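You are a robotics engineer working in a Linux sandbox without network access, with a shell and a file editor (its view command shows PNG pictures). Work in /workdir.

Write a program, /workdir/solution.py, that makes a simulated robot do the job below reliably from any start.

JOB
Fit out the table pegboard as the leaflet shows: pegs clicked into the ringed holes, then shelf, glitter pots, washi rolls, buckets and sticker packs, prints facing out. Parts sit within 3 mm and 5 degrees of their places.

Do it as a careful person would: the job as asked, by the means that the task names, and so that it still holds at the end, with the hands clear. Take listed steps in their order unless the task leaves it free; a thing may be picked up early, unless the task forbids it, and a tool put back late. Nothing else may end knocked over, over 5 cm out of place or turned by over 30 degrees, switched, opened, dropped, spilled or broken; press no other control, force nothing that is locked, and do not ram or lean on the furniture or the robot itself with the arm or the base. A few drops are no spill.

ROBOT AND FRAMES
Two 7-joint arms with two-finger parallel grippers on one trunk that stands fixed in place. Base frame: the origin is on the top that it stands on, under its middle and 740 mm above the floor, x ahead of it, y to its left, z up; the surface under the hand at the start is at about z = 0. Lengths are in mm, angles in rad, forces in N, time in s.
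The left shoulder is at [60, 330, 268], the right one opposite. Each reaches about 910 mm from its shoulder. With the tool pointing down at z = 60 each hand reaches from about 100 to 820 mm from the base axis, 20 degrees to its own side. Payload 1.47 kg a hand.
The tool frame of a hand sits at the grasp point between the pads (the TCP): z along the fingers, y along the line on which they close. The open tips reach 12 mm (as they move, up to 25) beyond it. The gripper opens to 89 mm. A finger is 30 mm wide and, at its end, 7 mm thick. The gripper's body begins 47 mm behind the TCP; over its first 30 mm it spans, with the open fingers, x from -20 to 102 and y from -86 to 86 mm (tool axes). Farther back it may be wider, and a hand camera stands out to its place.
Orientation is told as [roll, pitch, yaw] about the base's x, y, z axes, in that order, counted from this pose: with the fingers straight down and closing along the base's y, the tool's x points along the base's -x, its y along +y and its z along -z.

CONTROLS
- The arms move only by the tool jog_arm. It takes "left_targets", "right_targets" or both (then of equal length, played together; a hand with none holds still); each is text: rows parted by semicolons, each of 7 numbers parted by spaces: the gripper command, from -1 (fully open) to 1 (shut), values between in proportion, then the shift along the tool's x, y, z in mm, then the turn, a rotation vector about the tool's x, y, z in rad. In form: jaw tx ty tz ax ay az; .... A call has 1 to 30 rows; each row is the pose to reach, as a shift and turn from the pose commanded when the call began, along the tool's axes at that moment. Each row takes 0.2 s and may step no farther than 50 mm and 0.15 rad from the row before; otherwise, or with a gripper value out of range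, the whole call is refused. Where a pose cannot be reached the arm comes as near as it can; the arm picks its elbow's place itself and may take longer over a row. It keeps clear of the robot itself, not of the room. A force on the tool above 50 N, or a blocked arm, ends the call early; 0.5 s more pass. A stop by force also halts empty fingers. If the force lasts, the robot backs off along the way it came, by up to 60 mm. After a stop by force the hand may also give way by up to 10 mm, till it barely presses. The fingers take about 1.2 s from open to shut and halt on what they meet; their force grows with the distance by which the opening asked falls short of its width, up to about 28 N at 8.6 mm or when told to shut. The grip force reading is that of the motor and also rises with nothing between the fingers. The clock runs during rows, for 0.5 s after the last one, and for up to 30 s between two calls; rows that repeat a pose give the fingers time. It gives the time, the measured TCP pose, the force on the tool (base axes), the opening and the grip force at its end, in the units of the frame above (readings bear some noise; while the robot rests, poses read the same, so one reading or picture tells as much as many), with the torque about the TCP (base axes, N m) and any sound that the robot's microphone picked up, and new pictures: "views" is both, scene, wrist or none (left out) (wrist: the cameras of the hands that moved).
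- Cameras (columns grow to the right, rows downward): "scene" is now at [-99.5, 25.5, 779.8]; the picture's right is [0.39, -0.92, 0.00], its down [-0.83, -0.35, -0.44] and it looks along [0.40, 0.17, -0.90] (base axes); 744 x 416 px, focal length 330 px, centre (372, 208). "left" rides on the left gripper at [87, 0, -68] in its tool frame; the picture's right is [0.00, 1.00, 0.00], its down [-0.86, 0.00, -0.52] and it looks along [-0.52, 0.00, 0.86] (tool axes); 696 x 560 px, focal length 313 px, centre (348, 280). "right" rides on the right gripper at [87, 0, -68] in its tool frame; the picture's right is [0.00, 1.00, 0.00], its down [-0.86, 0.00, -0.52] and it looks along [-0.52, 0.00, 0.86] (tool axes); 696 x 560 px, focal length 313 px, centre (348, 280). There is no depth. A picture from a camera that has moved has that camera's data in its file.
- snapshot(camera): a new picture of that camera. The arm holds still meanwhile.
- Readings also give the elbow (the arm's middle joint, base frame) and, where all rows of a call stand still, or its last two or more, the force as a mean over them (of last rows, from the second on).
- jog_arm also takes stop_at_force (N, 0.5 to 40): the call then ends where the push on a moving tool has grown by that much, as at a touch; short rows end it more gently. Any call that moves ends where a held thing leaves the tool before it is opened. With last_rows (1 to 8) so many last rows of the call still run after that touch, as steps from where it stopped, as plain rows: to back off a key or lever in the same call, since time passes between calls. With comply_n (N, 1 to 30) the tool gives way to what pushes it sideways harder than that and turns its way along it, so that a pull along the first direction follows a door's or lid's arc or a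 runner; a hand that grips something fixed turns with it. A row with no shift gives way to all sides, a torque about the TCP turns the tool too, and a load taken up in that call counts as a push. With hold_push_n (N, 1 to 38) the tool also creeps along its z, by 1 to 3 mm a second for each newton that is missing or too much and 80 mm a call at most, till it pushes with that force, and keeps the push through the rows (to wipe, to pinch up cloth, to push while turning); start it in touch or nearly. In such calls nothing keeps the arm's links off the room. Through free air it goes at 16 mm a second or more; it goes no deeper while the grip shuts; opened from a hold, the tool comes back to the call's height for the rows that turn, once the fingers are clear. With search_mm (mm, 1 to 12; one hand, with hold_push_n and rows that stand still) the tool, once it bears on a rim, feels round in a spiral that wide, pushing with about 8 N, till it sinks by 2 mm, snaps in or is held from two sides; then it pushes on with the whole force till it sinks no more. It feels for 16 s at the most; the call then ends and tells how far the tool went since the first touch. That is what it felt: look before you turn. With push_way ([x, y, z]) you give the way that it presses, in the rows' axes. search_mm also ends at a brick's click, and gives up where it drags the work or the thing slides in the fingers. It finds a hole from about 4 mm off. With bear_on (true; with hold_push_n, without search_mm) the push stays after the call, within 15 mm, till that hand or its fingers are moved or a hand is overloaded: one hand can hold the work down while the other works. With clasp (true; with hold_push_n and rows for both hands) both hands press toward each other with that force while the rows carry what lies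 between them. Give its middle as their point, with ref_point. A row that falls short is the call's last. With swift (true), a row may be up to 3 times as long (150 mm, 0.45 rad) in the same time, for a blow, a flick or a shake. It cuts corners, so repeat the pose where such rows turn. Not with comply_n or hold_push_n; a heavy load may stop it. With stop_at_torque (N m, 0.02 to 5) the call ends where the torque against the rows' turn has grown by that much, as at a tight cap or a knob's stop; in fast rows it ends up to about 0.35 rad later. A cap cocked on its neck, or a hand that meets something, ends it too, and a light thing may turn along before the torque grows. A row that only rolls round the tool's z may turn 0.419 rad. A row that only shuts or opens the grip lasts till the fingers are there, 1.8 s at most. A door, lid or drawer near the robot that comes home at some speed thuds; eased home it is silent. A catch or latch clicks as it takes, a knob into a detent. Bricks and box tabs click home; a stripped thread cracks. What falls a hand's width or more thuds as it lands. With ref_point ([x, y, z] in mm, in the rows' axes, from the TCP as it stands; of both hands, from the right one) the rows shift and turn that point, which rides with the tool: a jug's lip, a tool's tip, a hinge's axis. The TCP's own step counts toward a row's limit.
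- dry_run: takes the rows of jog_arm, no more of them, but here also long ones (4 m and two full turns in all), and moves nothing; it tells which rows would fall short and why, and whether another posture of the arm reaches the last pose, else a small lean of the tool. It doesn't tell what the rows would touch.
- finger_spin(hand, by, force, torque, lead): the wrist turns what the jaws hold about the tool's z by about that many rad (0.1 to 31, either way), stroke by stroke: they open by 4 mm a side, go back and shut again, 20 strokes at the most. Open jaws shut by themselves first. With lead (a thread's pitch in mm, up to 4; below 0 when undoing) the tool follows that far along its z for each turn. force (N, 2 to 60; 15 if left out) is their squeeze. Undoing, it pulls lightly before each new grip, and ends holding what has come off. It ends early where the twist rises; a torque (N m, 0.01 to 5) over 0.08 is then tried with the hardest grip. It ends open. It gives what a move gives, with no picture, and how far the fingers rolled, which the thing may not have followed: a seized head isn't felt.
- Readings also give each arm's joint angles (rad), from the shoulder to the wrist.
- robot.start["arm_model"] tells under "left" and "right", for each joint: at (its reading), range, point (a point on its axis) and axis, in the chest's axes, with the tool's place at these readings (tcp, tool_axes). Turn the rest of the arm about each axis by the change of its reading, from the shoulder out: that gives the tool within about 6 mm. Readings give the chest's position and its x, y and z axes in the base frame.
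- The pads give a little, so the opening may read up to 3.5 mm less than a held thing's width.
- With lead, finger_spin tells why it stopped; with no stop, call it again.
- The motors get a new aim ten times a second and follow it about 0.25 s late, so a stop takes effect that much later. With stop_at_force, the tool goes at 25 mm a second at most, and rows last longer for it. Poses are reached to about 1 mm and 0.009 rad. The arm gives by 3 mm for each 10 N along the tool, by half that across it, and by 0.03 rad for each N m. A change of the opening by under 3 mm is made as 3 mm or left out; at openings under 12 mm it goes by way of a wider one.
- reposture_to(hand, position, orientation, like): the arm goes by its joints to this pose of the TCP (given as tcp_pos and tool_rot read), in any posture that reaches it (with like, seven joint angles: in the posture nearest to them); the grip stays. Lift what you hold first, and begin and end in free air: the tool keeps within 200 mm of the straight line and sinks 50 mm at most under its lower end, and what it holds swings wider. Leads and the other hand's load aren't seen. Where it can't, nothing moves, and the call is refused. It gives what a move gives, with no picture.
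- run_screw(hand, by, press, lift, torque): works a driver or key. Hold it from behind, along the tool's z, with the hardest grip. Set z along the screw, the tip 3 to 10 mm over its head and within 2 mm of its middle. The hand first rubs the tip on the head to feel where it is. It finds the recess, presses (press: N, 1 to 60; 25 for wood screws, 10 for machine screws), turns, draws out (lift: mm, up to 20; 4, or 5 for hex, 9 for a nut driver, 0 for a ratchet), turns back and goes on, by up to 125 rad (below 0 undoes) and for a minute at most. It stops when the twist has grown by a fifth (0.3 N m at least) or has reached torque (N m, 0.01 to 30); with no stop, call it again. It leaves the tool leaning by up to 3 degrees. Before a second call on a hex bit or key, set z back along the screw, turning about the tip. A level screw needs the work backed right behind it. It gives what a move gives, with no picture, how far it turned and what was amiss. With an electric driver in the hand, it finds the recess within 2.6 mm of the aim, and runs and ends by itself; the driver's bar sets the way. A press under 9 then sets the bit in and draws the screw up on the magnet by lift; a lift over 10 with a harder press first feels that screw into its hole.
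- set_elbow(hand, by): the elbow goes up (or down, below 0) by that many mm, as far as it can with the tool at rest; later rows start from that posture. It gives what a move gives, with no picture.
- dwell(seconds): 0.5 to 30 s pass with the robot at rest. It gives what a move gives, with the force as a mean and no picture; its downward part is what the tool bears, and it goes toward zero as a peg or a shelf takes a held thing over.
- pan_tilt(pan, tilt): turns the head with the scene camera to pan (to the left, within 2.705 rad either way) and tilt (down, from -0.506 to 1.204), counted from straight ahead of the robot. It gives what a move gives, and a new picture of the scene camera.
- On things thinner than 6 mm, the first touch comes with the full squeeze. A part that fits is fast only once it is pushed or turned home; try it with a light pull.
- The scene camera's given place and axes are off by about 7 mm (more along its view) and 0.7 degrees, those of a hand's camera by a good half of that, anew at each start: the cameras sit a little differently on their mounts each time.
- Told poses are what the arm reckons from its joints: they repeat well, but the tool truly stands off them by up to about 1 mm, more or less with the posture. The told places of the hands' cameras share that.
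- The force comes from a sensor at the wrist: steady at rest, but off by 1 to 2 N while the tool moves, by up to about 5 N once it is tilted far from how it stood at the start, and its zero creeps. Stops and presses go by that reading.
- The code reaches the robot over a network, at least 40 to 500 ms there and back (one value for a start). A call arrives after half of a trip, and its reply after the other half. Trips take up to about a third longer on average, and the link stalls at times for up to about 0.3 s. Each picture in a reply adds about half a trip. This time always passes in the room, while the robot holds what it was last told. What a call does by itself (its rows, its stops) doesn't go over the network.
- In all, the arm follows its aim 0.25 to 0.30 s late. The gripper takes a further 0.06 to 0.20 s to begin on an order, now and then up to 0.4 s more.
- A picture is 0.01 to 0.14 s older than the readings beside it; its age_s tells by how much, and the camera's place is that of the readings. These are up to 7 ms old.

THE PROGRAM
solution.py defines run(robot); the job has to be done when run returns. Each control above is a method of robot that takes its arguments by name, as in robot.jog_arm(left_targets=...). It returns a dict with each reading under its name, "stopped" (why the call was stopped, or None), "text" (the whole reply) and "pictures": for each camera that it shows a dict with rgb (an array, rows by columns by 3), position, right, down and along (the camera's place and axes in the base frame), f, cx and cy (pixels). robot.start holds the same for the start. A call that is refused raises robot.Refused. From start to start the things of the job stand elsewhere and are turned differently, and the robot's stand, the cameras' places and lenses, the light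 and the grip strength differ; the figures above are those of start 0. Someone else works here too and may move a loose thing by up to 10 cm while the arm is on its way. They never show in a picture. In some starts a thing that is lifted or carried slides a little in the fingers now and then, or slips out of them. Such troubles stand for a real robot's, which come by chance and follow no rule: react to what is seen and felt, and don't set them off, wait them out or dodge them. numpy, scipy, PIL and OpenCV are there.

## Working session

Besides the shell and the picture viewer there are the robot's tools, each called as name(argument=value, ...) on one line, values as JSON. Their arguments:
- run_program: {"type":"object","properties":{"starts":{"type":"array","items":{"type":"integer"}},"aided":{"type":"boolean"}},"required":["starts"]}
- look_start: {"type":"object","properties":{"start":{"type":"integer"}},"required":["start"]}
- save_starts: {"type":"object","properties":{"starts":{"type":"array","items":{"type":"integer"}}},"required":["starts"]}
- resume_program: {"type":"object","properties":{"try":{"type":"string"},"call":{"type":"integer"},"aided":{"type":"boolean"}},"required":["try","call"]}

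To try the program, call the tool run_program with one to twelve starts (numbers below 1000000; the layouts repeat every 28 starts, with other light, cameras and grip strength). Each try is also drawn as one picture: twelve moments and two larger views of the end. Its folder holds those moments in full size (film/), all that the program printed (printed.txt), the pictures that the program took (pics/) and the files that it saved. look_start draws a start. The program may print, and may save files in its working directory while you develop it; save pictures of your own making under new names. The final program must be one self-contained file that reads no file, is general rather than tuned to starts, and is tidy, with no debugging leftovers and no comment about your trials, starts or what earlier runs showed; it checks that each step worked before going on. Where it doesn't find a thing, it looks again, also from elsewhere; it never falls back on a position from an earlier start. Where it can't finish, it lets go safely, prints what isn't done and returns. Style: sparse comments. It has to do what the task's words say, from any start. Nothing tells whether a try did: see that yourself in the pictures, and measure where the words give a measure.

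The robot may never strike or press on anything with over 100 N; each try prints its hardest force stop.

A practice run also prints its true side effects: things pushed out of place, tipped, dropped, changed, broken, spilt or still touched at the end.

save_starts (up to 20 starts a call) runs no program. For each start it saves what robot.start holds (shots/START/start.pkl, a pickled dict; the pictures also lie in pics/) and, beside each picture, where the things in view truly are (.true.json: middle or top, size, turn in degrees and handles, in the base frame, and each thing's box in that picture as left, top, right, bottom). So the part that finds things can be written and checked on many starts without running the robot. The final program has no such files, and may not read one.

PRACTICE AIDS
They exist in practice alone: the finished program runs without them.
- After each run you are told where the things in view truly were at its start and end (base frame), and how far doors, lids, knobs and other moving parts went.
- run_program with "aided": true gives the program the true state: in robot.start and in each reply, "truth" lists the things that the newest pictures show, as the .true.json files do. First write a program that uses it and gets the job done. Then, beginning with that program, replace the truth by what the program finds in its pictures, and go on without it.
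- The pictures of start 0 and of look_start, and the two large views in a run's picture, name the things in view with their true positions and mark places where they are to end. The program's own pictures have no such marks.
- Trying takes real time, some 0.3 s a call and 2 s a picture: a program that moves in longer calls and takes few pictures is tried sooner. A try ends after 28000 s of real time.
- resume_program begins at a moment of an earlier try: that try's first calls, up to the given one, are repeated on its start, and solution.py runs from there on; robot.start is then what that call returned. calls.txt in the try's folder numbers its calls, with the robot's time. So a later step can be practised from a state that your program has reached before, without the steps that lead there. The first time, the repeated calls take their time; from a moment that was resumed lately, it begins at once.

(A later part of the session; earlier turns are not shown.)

```bash
cd /workdir && cat parts/80_plan.py
```

```text
# ---------------------------------------------------------------- choosing hands and grasps

Plan = namedtuple("Plan", "cost hand grasp move")
Meeting = namedtuple("Meeting", "cost give take grasp")
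APPROACH, WITHDRAW, MARGIN, BRUSH, LEEWAY = 75.0, 70.0, 0.8, -2.0, 3.0
PASSED_ON = (PEG, SHELF, PACK)
MEETING_POSES = np.array([shift((x, y, 240)) @ spin @ T for x in (300, 370) for y in both(0, 90) for spin in spins(12)
                          for T in (np.eye(4), OVER, ON_SIDE, inv(ON_SIDE), turn(X * np.pi / 2), turn(-X * np.pi / 2))])


def back(T, distance):
    return T @ shift(-distance * Z)


class Planner:
    """Finds how a part gets from where it is to its place: in one hand, by passing it on, or by setting it down."""

    def __init__(self, rig, stock):
        self.rig, self.stock = rig, stock
        self.failed = []

    def parked(self, hand):
        return self.rig.barred(hand, self.rig.joints(hand) if self.rig.parked(hand) else PARK[hand], hand_balls(FULL_OPEN))

    def costs(self, hand, paths):
        """Paths like those that failed come last."""
        costs = np.zeros(len(paths))
        for failed_hand, T in self.failed:
            alike = (norm(paths[:, :, :3, 3] - T[:3, 3], axis=2) < 15) & ((paths[:, :, :3, :3] * T[:3, :3]).sum((2, 3)) > 2.85)
            costs += 2.0 * alike.any(1) * (failed_hand == hand)
        return costs

    def pick_paths(self, part, grasp, pose=None):
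        """Paths that go to a part and lift it, or draw it out from under the board and what hangs on it."""
        kind, pose = part.kind, part.kind.squared(part.pose if pose is None else pose)
        away = kind.lift * (pose[:3, 2] if pose[2, 2] > 0.95 else Z)
        overhead = self.rig.solids["board"] + [solid for other in self.stock.parts if other.hung for solid in self.rig.solids[other.name]]
        if cast(apply(pose, kind.edges[:, :3]), Z, overhead, 4).min() < kind.lift:
            away = 15 * Z - 90 * self.stock.eyes.board[:3, 0]
        return np.array([[back(T, APPROACH), T, shift(away) @ T] for T in pose @ kind.twins @ grasp.pose])

    def place_paths(self, part, grasp):
        board = self.stock.eyes.board[:3, :3]
        tools = self.stock.goal(part) @ part.kind.lean @ part.kind.twins @ grasp.pose
        return np.array([[shift(board @ offset) @ T for offset in part.kind.entry] + [T, back(T, WITHDRAW)] for T in tools])

    def mend_paths(self, part, grasp):
        """Paths that take hold of a part on the board and raise it, or that press on a peg's end."""
        places = self.place_paths(part, grasp)
        if part.kind is PEG:
            return places[:, :2]
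        tools = part.pose @ part.kind.lean @ part.kind.twins @ grasp.pose
        raised = shift(part.kind.entry[-1][2] * Z)
        return np.array([[back(T, APPROACH), T, raised @ T, *place[-3:]] for T, place in zip(tools, places)])

    def move(self, hand, part, grasp, paths, near=None, margin=MARGIN):
        return self.rig.choose(hand, paths, hand_balls(grasp.gape), margin, [part.name], near, self.costs(hand, paths), self.parked(OTHER[hand]))

    def ranked(self, part, paths_of, ways, margin=MARGIN):
        """Of some (cost, hand, grasp), those whose paths may do, the likeliest first."""
        rated = []
        for cost, hand, grasp in ways:
            paths = paths_of(part, grasp)
            guess = self.rig.rate(hand, paths, hand_balls(grasp.gape), margin, [part.name], costs=self.costs(hand, paths))[1].min()
            rated.append((cost + guess, hand, grasp))
        return sorted((way for way in rated if np.isfinite(way[0])), key=lambda way: way[0])

    def plans(self, part, paths_of, ways, count, margin=MARGIN):
        """So many of them that do, each with its move."""
        plans = (Plan(cost, hand, grasp, self.move(hand, part, grasp, paths_of(part, grasp), None, margin))
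                 for cost, hand, grasp in self.ranked(part, paths_of, ways, margin))
        return itertools.islice((plan for plan in plans if plan.move), count)

    @staticmethod
    def ways(grasps):
        return [(grasp.cost, hand, grasp) for hand in HANDS for grasp in grasps]

    def placers(self, part):
        return self.ranked(part, self.place_paths, self.ways(part.kind.grasps))

    def placing(self, hand, part, grasp, near=None):
        return self.move(hand, part, grasp, self.place_paths(part, grasp), near) if grasp.cost < MAKESHIFT else None

    def mending(self, part):
        plans = self.plans(part, self.mend_paths, self.ways(PRESSES if part.kind is PEG else part.kind.grasps), 4)
        return min(plans, key=lambda plan: plan.move.cost + plan.grasp.cost, default=None)

    def direct(self, part, pose, placers):
        best = None
        for guess, hand, grasp, pick in self.plans(part, partial(self.pick_paths, pose=pose), placers, 12):
            if best and guess > best.cost - 0.3:
                break
            place = self.placing(hand, part, grasp, pick.last)
            if place and (best is None or pick.cost + place.cost + grasp.cost < best.cost):
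                best = Plan(pick.cost + place.cost + grasp.cost, hand, grasp, pick)
        return best

    def meeting(self, hand, part, grasp, placers):
        """Where and how the other hand can take the part over."""
        rig, taker, pairs = self.rig, OTHER[hand], []

        def swept(T, grasp):
            return [placed(back(T, d), hand_balls(grasp.gape if d else grasp.width)) for d in (0, 0.1, 28, 60)]

        held = swept(grasp.pose, grasp)
        for cost, _, wanted in (way for way in placers if way[1] == taker):
            for T in part.kind.twins @ wanted.pose:
                taking = swept(T, wanted)
                room = min(ball_gap(np.vstack(held), taking[0]), ball_gap(held[0], np.vstack(taking)))
                if room > 4:
                    pairs.append((cost + max(14 - room, 0) / 5, wanted._replace(pose=T)))
        holding = np.vstack([hand_balls(grasp.gape), placed(inv(grasp.pose), part.kind.load)])
        for cost, wanted in sorted(pairs, key=lambda pair: pair[0])[:6]:
            tools = {hand: MEETING_POSES @ grasp.pose, taker: MEETING_POSES @ wanted.pose}
            awkward = sum(norm(T[:, :3, 3] - 247 * T[:, :3, 2] - SHOULDER[h], axis=1) / 200 + 2 * np.maximum(T[:, 2, 2] + 0.2, 0) for h, T in tools.items())
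            easy = np.argsort(awkward + 0.8 * (MEETING_POSES[:, 2, 2] < 0.9))[:60]
            gives = np.array([[T, back(T, WITHDRAW)] for T in tools[hand][easy]])
            takes = np.array([[back(T, APPROACH), T] for T in tools[taker][easy]])
            guess = (rig.rate(hand, gives, holding, 25, [part.name], costs=self.costs(hand, gives))[1]
                     + rig.rate(taker, takes, hand_balls(wanted.gape), 25, [part.name], costs=self.costs(taker, takes))[1])
            for n in np.argsort(guess)[:min(4, np.isfinite(guess).sum())]:
                give = rig.choose(hand, gives[n:n + 1], holding, 25, [part.name], other=self.parked(taker))
                take = give and rig.choose(taker, takes[n:n + 1], hand_balls(wanted.gape), 25, [part.name],
                                           other=rig.barred(hand, give.first, NO_LOAD))
                if take and self.placing(taker, part, wanted, take.last):
                    return Meeting(cost + give.cost + take.cost, give, take, wanted)
        return None

    def onward(self, part, pose, placers):
        """A pick from which the part goes to its place without being set down."""
        plan = self.direct(part, pose, placers)
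        if plan or part.kind not in PASSED_ON:
            return plan
        takers = {hand for _, hand, _ in placers}
        givers = [way for way in self.ways(part.kind.grasps + part.kind.pinches * (part.kind is PACK)) if OTHER[way[1]] in takers]
        plans = self.plans(part, partial(self.pick_paths, pose=pose), givers, 8)
        return next((plan for plan in plans if self.meeting(plan.hand, part, plan.grasp, placers)), None)

    def staging(self, hand, part, grasp, placers=None):
        """A move that sets the part down on a free spot; with placers, on one from which it can go on."""
        stock, kind = self.stock, part.kind
        rests = [shift(LEEWAY * Z) @ rest for rest in kind.stands]
        rests = [rest for rest in rests if clearance(placed(rest @ kind.twins @ grasp.pose, hand_balls(grasp.gape)), [TABLE]).max() > 0.4]
        if not rests:
            return None
        spots = stock.spots(30)
        spots = spots[(spots[:, 0] > 150) & (spots[:, 0] < stock.eyes.board[0, 3] - 130)]
        spots[:, 2] = stock.floor(spots)
        poses = np.array([shift(spot) @ rest for spot in spots for rest in rests])
        room = clearance(placed(poses, kind.load), self.rig.room(("floors", part.name)))
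        far = np.max([norm(poses[:, :2, 3] - SHOULDER[h][:2], axis=1) for h in HANDS], 0)
        order = np.argsort(far / 100 + np.maximum(55 - room, 0) / 12 + 1.5 * (poses[:, 2, 2] < 0.9) + 1e3 * (room < 14))[:(room >= 14).sum()]
        dead_ends = 0
        for _ in range(40):
            if not len(order) or dead_ends > 6:
                break
            pose = poses[order[0]]
            put = self.move(hand, part, grasp, self.pick_paths(part, grasp, pose)[:, ::-1])
            if put and (placers is None or self.onward(part, shift(-LEEWAY * Z) @ pose, placers)):
                return put
            alike = (norm(poses[order, :3, 3] - pose[:3, 3], axis=1) < 70) & ((poses[order, :3, :3] * pose[:3, :3]).sum((1, 2)) > 2.6)
            order, dead_ends = order[~alike], dead_ends + bool(put)
        return None

    def relay(self, hand, part, grasp, placers):
        """A meeting or a move to a free spot, for a part that this hand can't place."""
        ways = [partial(self.staging, hand, part, grasp, placers), partial(self.meeting, hand, part, grasp, placers)]
        return next(filter(None, (way() for way in (ways[::-1] if part.kind in PASSED_ON else ways))), None)

    def fetching(self, part):
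        """How to pick the part up; at a pinch the fingers may brush its neighbours."""
        placers = self.placers(part)
        plan = self.onward(part, part.pose, placers)
        if plan or not placers:
            return plan
        for margin in (MARGIN, BRUSH):
            for plan in self.plans(part, self.pick_paths, self.ways(part.kind.grasps + part.kind.pinches), 4, margin):
                if self.relay(plan.hand, part, plan.grasp, placers):
                    return plan
        return None
```

```bash
cd /workdir && cat parts/90_job.py
```

```text
# ---------------------------------------------------------------- the job

Hold = namedtuple("Hold", "hand part grasp")
STEADY = np.array([1.5, 0.8, 1.5, 0.01, 0.02, 0.01])
SLIDING = np.array([4, 0.5, 4, 0.012, 0.12, 0.012])
HANGING = np.array([4, 1.5, 1.5, 0.05, 0.05, 0.07])
TOUCH, SQUEEZE, CLICK, PRESS = 6.0, 12.0, 18.0, 26.0
PECKS = np.vstack([0 * Z, 1.6 * ring_of(6), 3.0 * ring_of(12)])
THREADS = [0 * Y, 2.5 * Y, -2.5 * Y, 2.5 * Z, -2.5 * Z]


class Job:
    def __init__(self, robot):
        self.rig = Rig(robot)
        self.eyes = Eyes(self.rig)
        self.stock = Stock(self.rig, self.eyes)
        self.planner = Planner(self.rig, self.stock)
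        self.hold = None

    # ---- holding

    def keep(self, hand, part, grasp):
        self.hold = Hold(hand, part, grasp)
        self.rig.load[hand] = placed(inv(grasp.pose), part.kind.load)
        part.socket, part.hung, part.fallen = None, False, False
        self.stock.note(part, None)

    def held_pose(self):
        return self.rig.tool(self.hold.hand) @ inv(self.hold.grasp.pose)

    def grips(self, hand, grasp):
        return max(grasp.width - 4.5, 0.8) < self.rig.opening(hand) < grasp.width + 3.5

    def assure(self):
        if not self.grips(self.hold.hand, self.hold.grasp):
            raise Trouble("it slipped out of the fingers")

    def let_go(self):
        self.assure()
        hand, part, grasp = self.hold
        self.stock.note(part, self.held_pose())
        self.rig.jog(hand, opening=grasp.gape, rest=3)
        self.hold, self.rig.load[hand] = None, NO_LOAD

    def lose(self, part, position):
        part.last_seen, part.socket, part.doubted = position, None, []
        part.fallen, part.hung, part.done = True, False, False
        self.stock.note(part, None)

    def recover(self):
        """After a trouble: a part that has left the fingers is on its place, if it was near, or else on the table."""
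        self.rig.call("dwell", seconds=1.0)
        if self.hold and not self.grips(self.hold.hand, self.hold.grasp):
            (hand, part, _), pose = self.hold, self.held_pose()
            self.hold, self.rig.load[hand] = None, NO_LOAD
            self.lose(part, pose[:3, 3])
            if gap(pose, self.stock.goal(part))[0] < 45:
                part.hung, part.fallen = True, False
                self.stock.note(part, self.stock.goal(part))

    # ---- going up to things

    def fail(self, hand, T, why):
        self.planner.failed.append((hand, T))
        raise Trouble(why)

    def approach(self, move, opening=None, alone=True):
        if alone:
            self.rig.make_way(move.hand)
        if opening is not None:
            self.rig.jog(move.hand, opening=opening)
        try:
            self.rig.travel(move.hand, move.first, move.path[0])
        except Trouble as trouble:
            self.fail(move.hand, move.path[0], str(trouble))

    def clear_for(self, hand, part, grasp, path, margin=-0.5):
        """Makes sure that the hand can go along a path, if need be by parking the other."""
        rig, balls = self.rig, hand_balls(grasp.gape)
        if rig.hand_room(line(path), balls, [part.name]).min() < margin:
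            raise Trouble("the way to it is not clear")
        if not rig.can_follow(hand, path, balls):
            rig.park(OTHER[hand])
        if not rig.can_follow(hand, path, balls):
            self.fail(hand, path[0], "the arm can't follow")

    def feel(self, hand, path, force=TOUCH):
        """Goes along a path and tells whether something stopped it; the last bit is a move of its own, which makes it exact."""
        *way, before, end = [self.rig.tool(hand), *path]
        nearly = blend(end, before, min(4 / (gap(before, end)[0] + 0.1), 0.5))
        legs = [*way, before, nearly][1:], [end]
        return any(self.rig.jog(hand, leg, step=12, rest=1, stop_at_force=force) for leg in legs) or gap(self.rig.tool(hand), end)[0] > 3

    def seize(self, hand, grasp, before, at):
        rig = self.rig
        if not self.feel(hand, [blend(at, before, 0.66), at]) or gap(rig.tool(hand), at)[0] < 3:
            rig.jog(hand, opening=grasp.width - SQUEEZE, rest=3)
            if self.grips(hand, grasp):
                return
        rig.jog(hand, opening=grasp.gape, rest=2)
        rig.jog(hand, [before], step=15)
        self.fail(hand, at, "the fingers missed it")

    # ---- looking at the work

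    def watch(self, hand, part, pose, twice=True):
        """Views of a part at the fingers by this hand and the other; and what takes true poses to those this arm tells."""
        solids = self.rig.room(("floors", "surroundings", part.name))
        points = apply(pose, part.kind.edges[::len(part.kind.edges) // 12, :3])
        views = [self.eyes.view(hand), twice and self.eyes.look_across(hand, points, solids)]
        views = list(filter(None, views))
        errors = [self.eyes.anchor(view, self.stock.hiders(part) + part.kind.at(pose)) for view in views]
        return views, errors[0]

    def measure(self, views, error):
        """Finds how the part lies in the fingers."""
        self.assure()
        hand, part, grasp = self.hold
        tool, swing = inv(error) @ self.rig.tool(hand), 1 if part.misses or part.kind in (PEG, SHELF, PACK) else 0.25
        spreads = STEADY, SLIDING * (1, 1, 1, 1, swing, 1), SLIDING * (3, 1, 3, 1, 2 * swing, 1)
        pose = retrace(part.kind, part.colour, tool @ inv(grasp.pose), views, spreads, tool, self.stock.hiders())
        self.keep(hand, part, grasp._replace(pose=inv(pose) @ tool))

    def slid(self, view, error):
        hand, part, grasp = self.hold
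        tool = inv(error) @ self.rig.tool(hand)
        pose = fit(part.kind, tool @ inv(grasp.pose), [view], SLIDING / 8, tool, (1.5, 1, 0.8))
        likely, other = relocate(part.kind, part.colour, pose, [view], SLIDING, tool)
        distance, angle = gap(part.kind.aligned(other, pose), pose)
        return distance > 2.5 or angle > 3 * DEG or likely > likeness(part.kind, part.colour, pose[None], [view])[0] + 0.08

    def examine(self):
        """Looks at the held part, a peg only where in doubt; returns what takes true poses to those that the arm tells."""
        hand, part, _ = self.hold
        if part.kind is PEG and not part.misses:
            (view,), error = self.watch(hand, part, self.held_pose(), False)
            if not self.slid(view, error):
                return error
        views, error = self.watch(hand, part, self.held_pose())
        self.measure(views, error)
        if part.kind is POT:
            shelf, hiders = self.stock.shelf, self.stock.hiders(self.stock.shelf) + POT.at(self.held_pose())
            seen = fit(SHELF, shelf.pose, views, (1, 1, 0.3, 0.004, 0.004, 0.004), shelf.pose, (2, 1.2, 0.8), hiders)
            self.stock.note(shelf, seen)
        return error

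    def check(self, part, views):
        """Finds a part on the board and judges whether it is in its place; False where it is not to be seen."""
        stock, goal = self.stock, self.stock.goal(part)
        likely, pose = relocate(part.kind, part.colour, part.pose, views, HANGING, self.eyes.board, stock.hiders(part))
        part.done = False
        if likely < part.kind.sure - 0.15:
            return False
        stock.note(part, part.kind.aligned(pose, goal))
        miss, angle = (part.pose - goal)[:3, 3] @ self.eyes.board[:3, :3], gap(part.pose, goal)[1]
        limits, turned = ((4, 4, 3), 6) if part.kind is POT else ((1.6, 3, 3), 3.2) if part.mends < 2 else ((2.6, 3, 3), 4.6)
        part.done, part.trouble = (abs(miss) < limits).all() and angle < turned * DEG, "it is off its place"
        return True

    # ---- the steps

    def pick(self, part, plan):
        rig, stock, hand, grasp = self.rig, self.stock, plan.hand, plan.grasp
        self.approach(plan.move, grasp.gape)
        views = list(filter(None, [self.eyes.view(hand), part.socket is None and self.eyes.look_beside(hand)]))
        if not stock.confirm(part, views):
            stock.doubt(part)
            stock.seek(part)
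            raise Trouble("it was not where it had been")
        stock.review(views, part.fallen)
        before, at, lifted = path = self.planner.pick_paths(part, grasp)[plan.move.index]
        self.clear_for(hand, part, grasp, path, BRUSH - 1 if part.fallen else -0.5)
        stock.doubt(part)
        self.seize(hand, grasp, before, at)
        self.keep(hand, part, grasp)
        if rig.jog(hand, [blend(at, lifted, 0.3)], step=4) or rig.jog(hand, [lifted], step=15):
            raise Trouble(rig.now["stopped"])

    def place(self, move):
        hand, part, _ = self.hold
        self.approach(move)
        path = self.examine() @ self.planner.place_paths(part, self.hold.grasp)[move.index]
        distance, angle = gap(path[0], self.rig.tool(hand))
        if distance < 12 and angle < 8 * DEG:
            self.put_on(path)

    def put_on(self, path):
        rig, (hand, part, grasp) = self.rig, self.hold
        self.clear_for(hand, part, grasp, path)
        clicks = rig.clicks
        {PEG: self.seat, POT: self.peck}.get(part.kind, self.thread)(hand, *path[:-1])
        self.let_go()
        self.stock.note(part, self.stock.goal(part))
        part.hung = True
        rig.jog(hand, [back(rig.tool(hand), WITHDRAW)], step=12)
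        if part.kind is PEG:
            part.done, part.trouble = rig.clicks > clicks, "it has not clicked in"
        else:
            self.check(part, self.watch(hand, part, part.pose)[0])

    def back_out(self, hand, path, why):
        self.assure()
        self.hold.part.misses += 1
        self.rig.jog(hand, path, step=8)
        raise Trouble(why)

    def seat(self, hand, before, goal):
        rig, inward, clicks = self.rig, self.eyes.board[:3, 0], self.rig.clicks
        self.feel(hand, [before, shift(-inward * 21) @ goal])
        self.assure()
        rig.jog(hand, rest=3, hold_push_n=CLICK, search_mm=4, push_way=(inward @ goal[:3, :3]).tolist())
        if rig.clicks == clicks:
            part = self.hold.part
            part.misses += 1
            error = self.examine()
            short = (inv(error) @ self.held_pose() - self.stock.goal(part))[:3, 3] @ self.eyes.board[:3, :3]
            if short[0] < -11 or norm(short[1:]) > 4:
                self.back_out(hand, [shift(-inward * 30) @ rig.tool(hand)], "the hole was not found")

    def peck(self, hand, *path):
        """Tries spots round the goal till the pot sinks into its recess."""
        rig, (*entry, goal), heights = self.rig, path, []

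        def lower(offset):
            aim, raised = shift(offset) @ goal, shift(10 * Z) @ rig.tool(hand)
            rig.jog(hand, [raised, shift((raised - aim)[2, 3] * Z) @ aim], step=4, rest=1)
            rig.jog(hand, [shift(-4 * Z) @ aim], step=2, rest=1, stop_at_force=2.5)
            self.assure()
            return (rig.tool(hand) - goal)[2, 3]

        for offset in PECKS if not self.feel(hand, entry) else ():
            heights.append(lower(offset))
            if heights[0] < 2.5 or heights[-1] < max(heights) - 7:
                return
            if heights[-1] > min(heights) + 7 and lower(PECKS[np.argmin(heights)]) < max(heights) - 7:
                return
        self.back_out(hand, [shift(20 * Z) @ rig.tool(hand)], "the recess was not found")

    def thread(self, hand, *path):
        """Takes the part in over its peg and lowers it."""
        *entry, goal = path
        for offset in THREADS:
            way = [shift(self.eyes.board[:3, :3] @ offset) @ T for T in entry]
            if not self.feel(hand, way):
                self.feel(hand, [goal], 4)
                return
            self.assure()
            self.rig.jog(hand, way[:1], step=8)
        self.back_out(hand, entry[:1], "it does not go over the peg")

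    def press(self, part, plan):
        """Pushes a peg home with the shut fingers."""
        rig, hand, inward, clicks = self.rig, plan.hand, self.eyes.board[:3, 0], self.rig.clicks
        self.approach(plan.move, 0)
        before, home = self.watch(hand, part, part.pose, False)[1] @ plan.move.path
        part.mends += 1
        touched = self.feel(hand, [before, shift(inward * 4) @ home])
        if touched:
            rig.jog(hand, rest=15, hold_push_n=PRESS + 3 * min(part.mends, 3), push_way=(inward @ home[:3, :3]).tolist())
            part.done = rig.clicks > clicks or part.mends > 1 and (rig.tool(hand) - home)[:3, 3] @ inward > -2
        rig.jog(hand, [before], step=12)
        if not touched:
            self.lose(part, part.pose[:3, 3])

    def mend(self, part, plan):
        """Looks closely at a part on the board, and sets it right where it is off."""
        hand, grasp = plan.hand, plan.grasp
        self.approach(plan.move, grasp.gape)
        views, error = self.watch(hand, part, part.pose)
        if not self.check(part, views):
            return self.lose(part, part.pose[:3, 3])
        if not part.done:
            part.mends += 1
            before, at, raised, *_ = path = error @ self.planner.mend_paths(part, grasp)[plan.move.index]
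            self.clear_for(hand, part, grasp, path)
            self.seize(hand, grasp, before, at)
            self.keep(hand, part, grasp)
            self.feel(hand, [raised])
            self.put_on(self.examine() @ self.planner.place_paths(part, self.hold.grasp)[plan.move.index][-3:])

    def hand_over(self, meeting):
        rig, (giver, part, _) = self.rig, self.hold
        taker = OTHER[giver]
        self.approach(meeting.give)
        self.approach(meeting.take, meeting.grasp.gape, alone=False)
        self.measure([self.eyes.view(hand) for hand in HANDS], np.eye(4))
        at = self.held_pose() @ meeting.grasp.pose
        self.seize(taker, meeting.grasp, back(at, APPROACH), at)
        rig.jog(giver, opening=self.hold.grasp.gape, rest=3)
        rig.load[giver] = NO_LOAD
        self.keep(taker, part, meeting.grasp)
        rig.jog(giver, [back(rig.tool(giver), WITHDRAW)], step=15)

    def set_down(self, move):
        hand, part, grasp = self.hold
        self.approach(move)
        at = self.examine() @ move.path[1] @ inv(grasp.pose) @ self.hold.grasp.pose
        self.feel(hand, [shift(30 * Z) @ at, shift(-(LEEWAY + 4) * Z) @ at], 4)
        self.let_go()
        part.fallen = True
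        self.rig.jog(hand, [back(self.rig.tool(hand), APPROACH)], step=15)

    def carry_on(self):
        planner, (hand, part, grasp) = self.planner, self.hold
        move = planner.placing(hand, part, grasp)
        if move:
            return self.place(move)
        move = planner.relay(hand, part, grasp, planner.placers(part)) or planner.staging(hand, part, grasp)
        if not move:
            raise Trouble("no way to take it on")
        return (self.hand_over if isinstance(move, Meeting) else self.set_down)(move)

    def advance(self, part):
        """Takes the part one step nearer to its place."""
        if self.hold:
            return self.carry_on()
        if part.pose is None:
            return self.stock.seek(part)
        plan = self.planner.mending(part) if part.hung else self.planner.fetching(part)
        if not plan and not part.hung:
            self.stock.seek(part)
        if not plan:
            raise Trouble("the hands can't get at it")
        return (self.pick if not part.hung else self.press if part.kind is PEG else self.mend)(part, plan)

    def put_away(self):
        """Frees the hand: the part goes on a free spot, or else straight down."""
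        for careful in (True, True, False):
            if self.hold is None:
                return
            try:
                move = careful and self.planner.staging(*self.hold)
                if move:
                    self.set_down(move)
                elif not careful:
                    hand, height = self.hold.hand, self.held_pose()[2, 3]
                    self.feel(hand, [shift(-height * Z) @ self.rig.tool(hand)])
                    self.hold.part.fallen = True
                    self.let_go()
                    self.rig.jog(hand, [shift(height * Z) @ self.rig.tool(hand)])
            except Trouble:
                self.recover()

    def work_on(self, part):
        enough = min(part.troubles + 5, 12)
        for _ in range(16):
            if part.done or part.troubles >= enough:
                break
            try:
                self.advance(part)
            except Trouble as trouble:
                part.troubles, part.trouble = part.troubles + 1, str(trouble)
                self.recover()
        self.put_away()

    def fit_out(self):
        for kind in (PEG, SHELF, POT, ROLL, BUCKET, PACK):
            for part in self.stock.of(kind) * 2:
                if all(need.hung for need in part.needs):
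                    self.work_on(part)

    def inspect(self):
        """Looks over both halves of the board; what seems amiss is no longer taken as done."""
        stock, eyes = self.stock, self.eyes
        for column in (1, 5):
            target = apply(eyes.board, hole(column, 1.4) - 30 * X)
            views = list(filter(None, (eyes.look_from(target, (24, 12, 38), 330, (a, a - 15, a + 15)) for a in (150, 210))))
            for view in views:
                eyes.anchor(view, stock.hiders())
            for part in stock.parts:
                if views and part.done and part.kind is not PEG and abs(part.pose[1, 3] - target[1]) < 2 * PITCH:
                    part.mends = max(part.mends, 2)
                    self.check(part, views)


def run(robot):
    job = Job(robot)
    try:
        job.stock.survey()
        job.fit_out()
        job.inspect()
        job.fit_out()
        for hand in HANDS:
            job.rig.make_way(hand)
    except Trouble as trouble:
        print(f"Stopped: {trouble}.")
    for part in job.stock.parts:
        if not part.done:
            print(f"Not done: {part.name} ({part.trouble}).")
```

```bash
cd /workdir && cat build.sh dev/common.py dev/j.py dev/drop.py tmp/ed.py tmp/ep.py tmp/t1.py tmp/mock.py
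```

```text
#!/bin/bash
# build.sh [dev file]: parts -> solution.py (and tmp/lib.py, the plain parts for offline tools)
cd /workdir; cat parts/*.py > solution.py; cp solution.py tmp/lib.py
if [ -n "$1" ]; then cat dev/common.py "$@" >> solution.py; fi
python3 -m py_compile solution.py

# ================= dev helpers
import time as _time, pickle as _pickle
np.set_printoptions(suppress=True, precision=2, linewidth=170)
def truth(rig, name, near=None):
    ts = [t for t in rig.truths if name in t['name']]
    return ts if near is None else min(ts, key=lambda t: norm(np.array(t['centre']) - near))
LOG=open('log.txt','w')
_call = Rig.call
def _logged(self, control, **a):
    try:
        r = _call(self, control, **a)
    except Trouble as e:
        LOG.write(f'!! {e} {a}\n'); raise
    if 'truth' in r and r['truth']:
        self.truths = r['truth']['things'] if isinstance(r['truth'], dict) else r['truth']
    self.calls = getattr(self, 'calls', 0) + 1
    notes=[l for l in r.get('text','').split('\n') if not l.startswith(('time','left_','right_','chest','head pan','truth','left joints','right joints')) and l.strip()]
    LOG.write(f"#{self.calls} {control} { {k:(v if 'targets' not in k else v.count(';')+1) for k,v in a.items()} } t={r.get('time')} {notes} "+' '.join(f"{h[0]}:{r[h+'_tcp_pos']} F{r[h+'_contact_force']} w{r[h+'_opening']} q{r[h+'_joint angles']}" for h in HANDS if 'time' in r and (h==a.get('hand') or h+'_targets' in a))+'\n'); LOG.flush()
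    h = a.get('hand') or ('left' if 'left_targets' in a else 'right' if 'right_targets' in a else None)
    if h and VERBOSE and 'time' in r:
        extra = {k: v for k, v in r.items() if k not in self.robot.start and k not in ('truth', 'pictures') and 'allow a turn' not in k}
        dq = np.round(abs(self.joints(h) - a['like']).max(), 2) if 'like' in a else ''
        print(f"   #{self.calls} {r['time']:.0f}s {control[:4]} {h[0]} {r[h+'_tcp_pos']} F{r[h+'_contact_force']} w{r[h+'_opening']} g{r[h+'_grasp_force']} {dq} {r['stopped'] or ''} {extra or ''}")
    return r
Rig.call = _logged
VERBOSE = True
SHOTS=[]
_view=Eyes.view
def _kept(self,camera,picture=None):
    v=_view(self,camera,picture); r=self.rig
    v.n=len(SHOTS)
    SHOTS.append(dict(camera=camera,told=v.told,f=v.f,centre=v.centre,now={k:x for k,x in r.now.items() if k not in('pictures','truth','text')},truth=getattr(r,'truths',None),call=getattr(r,'calls',0),tag=TAG[0]))
    return v
TAG=['']
Eyes.view=_kept
def dump(eyes,**more): _pickle.dump(dict(shots=SHOTS,mount=eyes.mount,white=eyes.white,board=eyes.board,told=eyes.told,**more),open('shots.pkl','wb'))


_expect=Rig.expect
def _exp(self,hand,T):
    try: _expect(self,hand,T)
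    except Trouble as e:
        print('   !!',e,np.round(gap(self.tool(hand),T),3),'call',self.calls)
        raise
Rig.expect=_exp
Rig.calls=0
VERBOSE=False
import traceback as _tb, os as _os
def true_of(rig,part,near):
    key={PEG:'peg',POT:str(part.colour)+' glitter',ROLL:str(part.colour)+' dotted',BUCKET:str(part.colour)+' mini',PACK:part.name.split()[0]+' sticker',SHELF:'shelf'}.get(part.kind,'zzz')
    ts=[t for t in getattr(rig,'truths',[]) if key in t['name']]
    return min(ts,key=lambda t:norm(np.array(t['centre'])-near[:3,3])) if ts else None
def vs(rig,part,pose):
    if pose is None: return 'nopose'
    t=true_of(rig,part,pose)
    return 'no truth' if not t else '-' if part.kind is PEG and norm(pose[:3,3]-t['centre'])>25 else f"est-true {(pose[:3,3]-t['centre']).round(1)} yaw {t['yaw']:.0f} tilt {t['tilt']}"
def say(*a):
    LOG.write('>>> '+' '.join(map(str,a))+'\n'); LOG.flush()
ATTRS=('pose','last_seen','socket','fallen','hung','done','misses','mends','searches','troubles','doubted')
def state(job):
    s=job.stock
    return dict(calls=job.rig.calls,mount=dict(job.eyes.mount),white=dict(job.eyes.white),sightings=list(job.eyes.sightings),board=job.eyes.board,told=job.eyes.told,asked=dict(job.rig.asked),
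        failed=list(job.planner.failed),things=[{a:getattr(t,a) for a in ATTRS} for t in [*s.trays,*s.parts]],
        hold=job.hold and (job.hold.hand,job.hold.part.name,tuple(job.hold.grasp)))
STATES={}
def restore(job,st):
    s=job.stock; e=job.eyes; e.mount=st['mount']; e.white=st['white']; e.told=st['told']; e.sightings=st['sightings']; e.put_board(st['board']); job.rig.asked=st['asked']; job.planner.failed=st['failed']
    for t,d in zip([*s.trays,*s.parts],st['things']): t.__dict__.update(d)
    for t,d in zip([*s.trays,*s.parts],st['things']): s.note(t,d['pose'])
    if st['hold']: job.keep(st['hold'][0],[p for p in s.parts if p.name==st['hold'][1]][0],Grasp(*st['hold'][2]))
def wrap_method(cls,name,after=None,before=None):
    f=getattr(cls,name)
    def g(self,*a,**k):
        b=before(self,*a,**k) if before else None
        r=f(self,*a,**k)
        if after: after(self,b,r,*a,**k)
        return r
    setattr(cls,name,g)
def six(T): return np.r_[T[:3,3],rotvec_of(T)/DEG].round(1)
def mark(views,**k):
    for v in views: SHOTS[v.n].setdefault('marks',[]).append({**k,'views':[u.n for u in views],'poses':[u.pose for u in views]})
def vn(views): return 'v'+','.join(f'{v.n}{v.camera[0]}' for v in views)
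LAST=[0]
_relocate=relocate
def relocate(*a,**k):
    r=_relocate(*a,**k); LAST[0]=r[0]; return r
_locate=locate
def locate(*a,**k):
    r=_locate(*a,**k); LAST[0]=r[0][0] if r else 0; return r
def lk(j,p,pose,v): return likeness(p.kind,p.colour,pose[None],v,True,j.stock.hiders(p))[0]
wrap_method(Stock,'confirm',before=lambda s,p,v:p.pose,after=lambda s,b,r,p,v:(say(f'  confirm {vn(v)} {r} L{LAST[0]:.2f} moved',(p.pose[:3,3]-b[:3,3]).round(1),vs(s.rig,p,p.pose)),mark(v,what='confirm',name=p.name,pose=p.pose,prior=b)))
wrap_method(Stock,'find',before=lambda s,t,*a:t.pose,after=lambda s,b,r,t,v,*a:(say(f'  find {t.name} {vn(v)} {r} L{LAST[0]:.2f}',None if t.pose is None else six(t.pose),'was',None if b is None else b[:3,3].round(),vs(s.rig,t,t.pose)),r and mark(v,what='find',name=t.name,pose=t.pose)))
wrap_method(Stock,'seek',before=lambda s,t:say(f'  SEEK {t.name} #{s.rig.calls} fallen {t.fallen} near',t.last_seen))
wrap_method(Job,'measure',before=lambda j,v,e:(j.hold.grasp.pose,inv(e)@j.held_pose()),after=lambda j,b,r,v,e:(say(f'  measure {vn(v)} L{lk(j,j.hold.part,inv(e)@j.held_pose(),v):.2f} slide',six(inv(j.hold.grasp.pose)@b[0])[[0,2,4]] if 0 else np.r_[(inv(j.hold.grasp.pose)-inv(b[0]))[:3,3],rotvec_of(inv(j.hold.grasp.pose)@b[0])/DEG].round(1),'arm',(apply(e,b[1][:3,3])-b[1][:3,3]).round(1),'w',j.rig.opening(j.hold.hand),vs(j.rig,j.hold.part,inv(e)@j.held_pose())),mark(v,what='measure',name=j.hold.part.name,pose=inv(e)@j.held_pose(),prior=b[1],tool=inv(e)@j.rig.tool(j.hold.hand))))
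wrap_method(Job,'slid',after=lambda j,b,r,v,e:(say(f'  slid {vn([v])} {r} L{LAST[0]:.2f} arm',(apply(e,j.held_pose()[:3,3])-j.held_pose()[:3,3]).round(1),vs(j.rig,j.hold.part,inv(e)@j.held_pose())),mark([v],what='slid',name=j.hold.part.name,pose=inv(e)@j.held_pose())))
wrap_method(Job,'peck',before=lambda j,h,*g:j.rig.calls,after=lambda j,b,r,h,*g:say('  peck',(j.rig.calls-b-2)//2,(j.rig.tool(h)[:3,3]-g[-1][:3,3]).round(1),j.rig.force(h)))
wrap_method(Job,'check',before=lambda j,p,v:p.pose,after=lambda j,b,r,p,v:(say(f'  check {p.name} {vn(v)} {r} L{LAST[0]:.2f} done {p.done} off',np.r_[(p.pose-j.stock.goal(p))[:3,3],rotvec_of(p.pose@inv(j.stock.goal(p)))/DEG].round(1),vs(j.rig,p,p.pose)),mark(v,what='check',name=p.name,pose=p.pose,prior=b)))
wrap_method(Job,'feel',after=lambda j,b,r,h,path,*a:r and say(f'  feel stopped #{j.rig.calls}',str(j.rig.now['stopped'])[:70],(j.rig.tool(h)[:3,3]-path[-1][:3,3]).round(1),j.rig.force(h)))
wrap_method(Job,'seat',before=lambda j,*a:j.rig.clicks,after=lambda j,b,r,h,_,g:say('  seat',j.rig.clicks-b,(j.rig.tool(h)[:3,3]-g[:3,3]).round(1),j.rig.force(h)))
wrap_method(Job,'press',after=lambda j,b,r,p,pl:say('  press',p.done,p.hung))
def _adv(j,p):
    STATES[j.rig.calls]=state(j); return _time.process_time()
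wrap_method(Job,'advance',before=_adv)
gi=lambda p,g:next((i for i,x in enumerate(p.kind.grasps) if x is g),-1)
for _n in ('pick','mend','press'): wrap_method(Job,_n,before=lambda j,p,pl,_n=_n:say(f"{_n} {p.name} t{j.rig.now['time']:.0f} #{j.rig.calls} {pl.hand} cost {pl.cost:.1f} g{gi(p,pl.grasp)}"))
for _n in ('place','hand_over','set_down'): wrap_method(Job,_n,before=lambda j,m,_n=_n:say(f" {_n} t{j.rig.now['time']:.0f} #{j.rig.calls} cost {m.cost:.1f}"))
_init=Trouble.__init__
def _tr(self,*a):
    _init(self,*a); say('  !trouble',str(a[0])[:150],_tb.extract_stack()[-2].name)
Trouble.__init__=_tr
wrap_method(Job,'recover',before=lambda j:j.hold,after=lambda j,b,r:b and not j.hold and say(f'  DROP {b.part.name} #{j.rig.calls} at',b.part.last_seen.round(),'hung',b.part.hung))
wrap_method(Stock,'survey',after=lambda s,b,r:say('survey',s.rig.now['time'],s.eyes.board[:3,3],[t.name for t in s.missing()]))
wrap_method(Job,'inspect',before=lambda j:say(f"inspect t{j.rig.now['time']:.0f} #{j.rig.calls}"))
JOBS=[]
wrap_method(Job,'__init__',after=lambda j,b,r,robot:JOBS.append(j))
if 'RESUME' in globals():
    def _i(self,rig): self.rig=rig
    Eyes.__init__=_i
    def _s(self):
        job=JOBS[0]; job.rig.calls=RESUME['calls']; job.rig.call('dwell',seconds=0.5); restore(job,RESUME)
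        if job.hold: job.work_on(job.hold.part)
    Stock.survey=_s
_run=run
def run(robot):
    try: _run(robot)
    except Exception: print(_tb.format_exc()[-1200:]); say(_tb.format_exc())
    finally:
        j=JOBS[0]; say('END',j.rig.now['time'],'cpu',round(_time.process_time()),'board',j.eyes.board[:3,3].round(1),[p.name for p in j.stock.parts if not p.done]); dump(j.eyes,states=STATES)
wrap_method(Rig,'connect',before=lambda r,*a:_time.process_time(),after=lambda r,b,w,h,g,l:(w is None or _time.process_time()-b>6) and say(f'  connect {h} leeway {l} ok {w is not None} cpu {_time.process_time()-b:.0f}'))
CAP=3600
def _cap(j,p):
    if j.rig.now['time']>CAP: raise RuntimeError('time cap')
wrap_method(Job,'advance',before=_cap)
_R=[None]; DROPS=set()
def _plan(j,b,r,robot):
    _R[0]=R=np.random.default_rng(int(abs(robot.start['pictures']['scene']['f']*1e4+robot.start['pictures']['scene']['position'][0]*1e3))%2**31)
    for kind,p in ((PEG,1),(SHELF,.5),(POT,.8),(ROLL,.8),(BUCKET,.8),(PACK,.8)):
        parts=j.stock.of(kind)
        if R.random()<p: DROPS.add(parts[R.integers(len(parts))].name)
    say('DROPS',DROPS)
wrap_method(Job,'__init__',after=_plan)
_jog=Rig.jog
def _dropjog(self,hand,path=(),opening=None,step=25.0,rest=0,**o):
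    j=JOBS[0]
    if j.hold and j.hold.hand==hand and j.hold.part.name in DROPS and step==STRIDE+5:
        DROPS.discard(j.hold.part.name); k=int(_R[0].random()*len(path))+1; asked=self.asked[hand]
        _jog(self,hand,path[:k],step=step); _jog(self,hand,opening=j.hold.grasp.gape+25,rest=5); _jog(self,hand,opening=asked,rest=5)
        raise Trouble('dev drop')
    return _jog(self,hand,path,opening,step,rest,**o)
Rig.jog=_dropjog
CAP=4200
def sub(f,a,b,n=1):
    s=open(f).read(); assert s.count(a)>=1,(f,a); open(f,'w').write(s.replace(a,b,n))
def between(f,a,b,new):
    s=open(f).read(); i=s.index(a); j=s.index(b,i) if b else len(s); open(f,'w').write(s[:i]+new+s[j:])
G,A,R,H,K,V,E,S,U,P,J=('parts/'+n+'.py' for n in '10_geom 20_arm 30_rig 40_shapes 45_kinds 50_sight 60_eyes 70_stock 75_hunt 80_plan 90_job'.split())
from dbg import *
ATTRS=None
def job_at(D,call,shot=None):
    st=D['states'][min(c for c in D['states'] if c>=call)]
    class R: start=dict(([s for s in D['shots'] if s['call']<=st['calls']][-1] if shot is None else D['shots'][shot])['now'])
    Eyes.__init__=lambda s,r:setattr(s,'rig',r)
    job=Job(R); s=job.stock; e=job.eyes; e.mount=st['mount']; e.white=st['white']; e.told=st['told']; e.sightings=st['sightings']; e.put_board(st['board']); job.rig.asked=st['asked']
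    for t,d in zip([*s.trays,*s.parts],st['things']): t.__dict__.update(d)
    for t,d in zip([*s.trays,*s.parts],st['things']): s.note(t,d['pose'])
    return job
SET=pickle.load(open('tmp/set_025.pkl','rb'))
def episode(n):
    e=SET[n]; D=load_run(e['run']); job=job_at(D,e['call']); part=[p for p in job.stock.parts if p.name==e['name']][0]
    return e,D,job,part
from dbg import *
for k,n in ((PEG,'peg'),(POT,'pot'),(ROLL,'roll'),(BUCKET,'bucket'),(PACK,'pack'),(SHELF,'shelf')):
    print(n,len(k.grasps),len(k.pinches),len(k.stands),len(k.load))
for g in pinches([0*Z],(4,),12,20,tilts=(0,42,-22),turns=[0]):
    b=placed(g.pose,hand_balls(12)); i=(b[:,2]-b[:,3]).argmin(); print(b[i],'camera',b[-3,:3], 'z',g.pose[:3,2])
import sys,os,pickle,time; sys.path.insert(0,'tmp'); sys.path.insert(0,'.')
n=int(sys.argv[1]); kinds=sys.argv[2].split(',')
import sv
rig0,eyes0,S0=sv.world(n); st=pickle.load(open(f'shots/{n}/start.pkl','rb'))
os.chdir('tmp/mock'); exec(open('../../solution.py').read())
class Robot:
    class Refused(Exception): pass
    def __init__(s):
        s.q={h:np.array(st[h+'_joint angles']) for h in HANDS}; s.w=dict.fromkeys(HANDS,89.); s.t=0; s.start={**st,**s.read()}
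        s.cam={h:eyes0.told[h] for h in HANDS}; s.start['pictures']={**st['pictures'],**{h:s.pic(h) for h in HANDS}}
    def read(s,text=''):
        r=dict(time=s.t,stopped=None,text=text)
        for h in HANDS:
            T=links(h,s.q[h])[3]; r.update({h+'_tcp_pos':T[:3,3].round(1).tolist(),h+'_tool_rot':Rotation.from_matrix(T[:3,:3]@LEVEL_TOOL).as_euler('xyz').tolist(),h+'_joint angles':s.q[h].round(3).tolist(),h+'_opening':s.w[h],h+'_contact_force':[0,0,0]})
        return r
    def pic(s,h):
        T=links(h,s.q[h])[3]@s.cam[h]; return {**st['pictures'][h],'position':T[:3,3],'right':T[:3,0],'along':T[:3,2]}
    def jog_arm(s,**a):
        for h in HANDS:
            if h+'_targets' in a:
                rows=np.array([r.split() for r in a[h+'_targets'].split(';')],float); T=links(h,s.q[h])[3]
                assert len(rows)<=30; d=np.diff(np.vstack([0*rows[:1],rows]),axis=0); assert norm(d[:,1:4],axis=1).max()<50
                s.q[h]=follow(h,s.q[h][None],line([T]+[T@nudge(r[1:]) for r in rows],15,.05))[0][0,-1]; s.w[h]=(1-rows[-1,0])*44.5; s.t+=.2*len(rows)+.7
        return s.read('heard: snap' if 'hold_push_n' in a and np.random.rand()<.6 else '')
    def reposture_to(s,hand,position,orientation,like): s.q[hand]=np.array(like); s.t+=3; return s.read()
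    def dwell(s,seconds): s.t+=seconds; return s.read()
    def snapshot(s,camera): return dict(pictures={camera:s.pic(camera)},text='')
def survey(S):
    S.eyes.put_board(eyes0.board)
    for t,u in zip([*S.trays,*S.parts],[*S0.trays,*S0.parts]): S.note(t,u.pose)
    for p in S.parts:
        if p.pose is None or not any(k in p.name for k in kinds): p.socket=None; p.hung=p.done=True; S.note(p,S.goal(p) if p.kind is PEG else None)
Stock.survey=survey
def keepstate(cls,name,result):
    f=getattr(cls,name)
    def g(self,*a):
        j=JOBS[0]; s=state(j); f(self,*a); restore(j,s); return result(self,*a)
    setattr(cls,name,g)
keepstate(Stock,'confirm',lambda *a:True); keepstate(Stock,'review',lambda *a:None); keepstate(Job,'measure',lambda *a:None)
def chk(j,p,v): p.done=p.mends>0; return True
keepstate(Job,'check',chk)
Job.grips=lambda *a:True; Eyes.sight=lambda *a,**k:None
_seat=Job.seat
_feel=Job.feel
def feel(j,h,path,*a): return _feel(j,h,path,*a) or (j.hold is None and j.rig.asked[h]==0)
Job.feel=feel
dump=lambda *a,**k:None
def _sk(S,t): raise KeyboardInterrupt
Stock.seek=_sk
Stock.find=lambda *a:False
Job.inspect=(lambda f:lambda j:([setattr(p,'done',False) or setattr(p,'needs',[j.stock.peg_tray]) for p in j.stock.parts if p.pose is None],f(j)))(Job.inspect)
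run(Robot())
```

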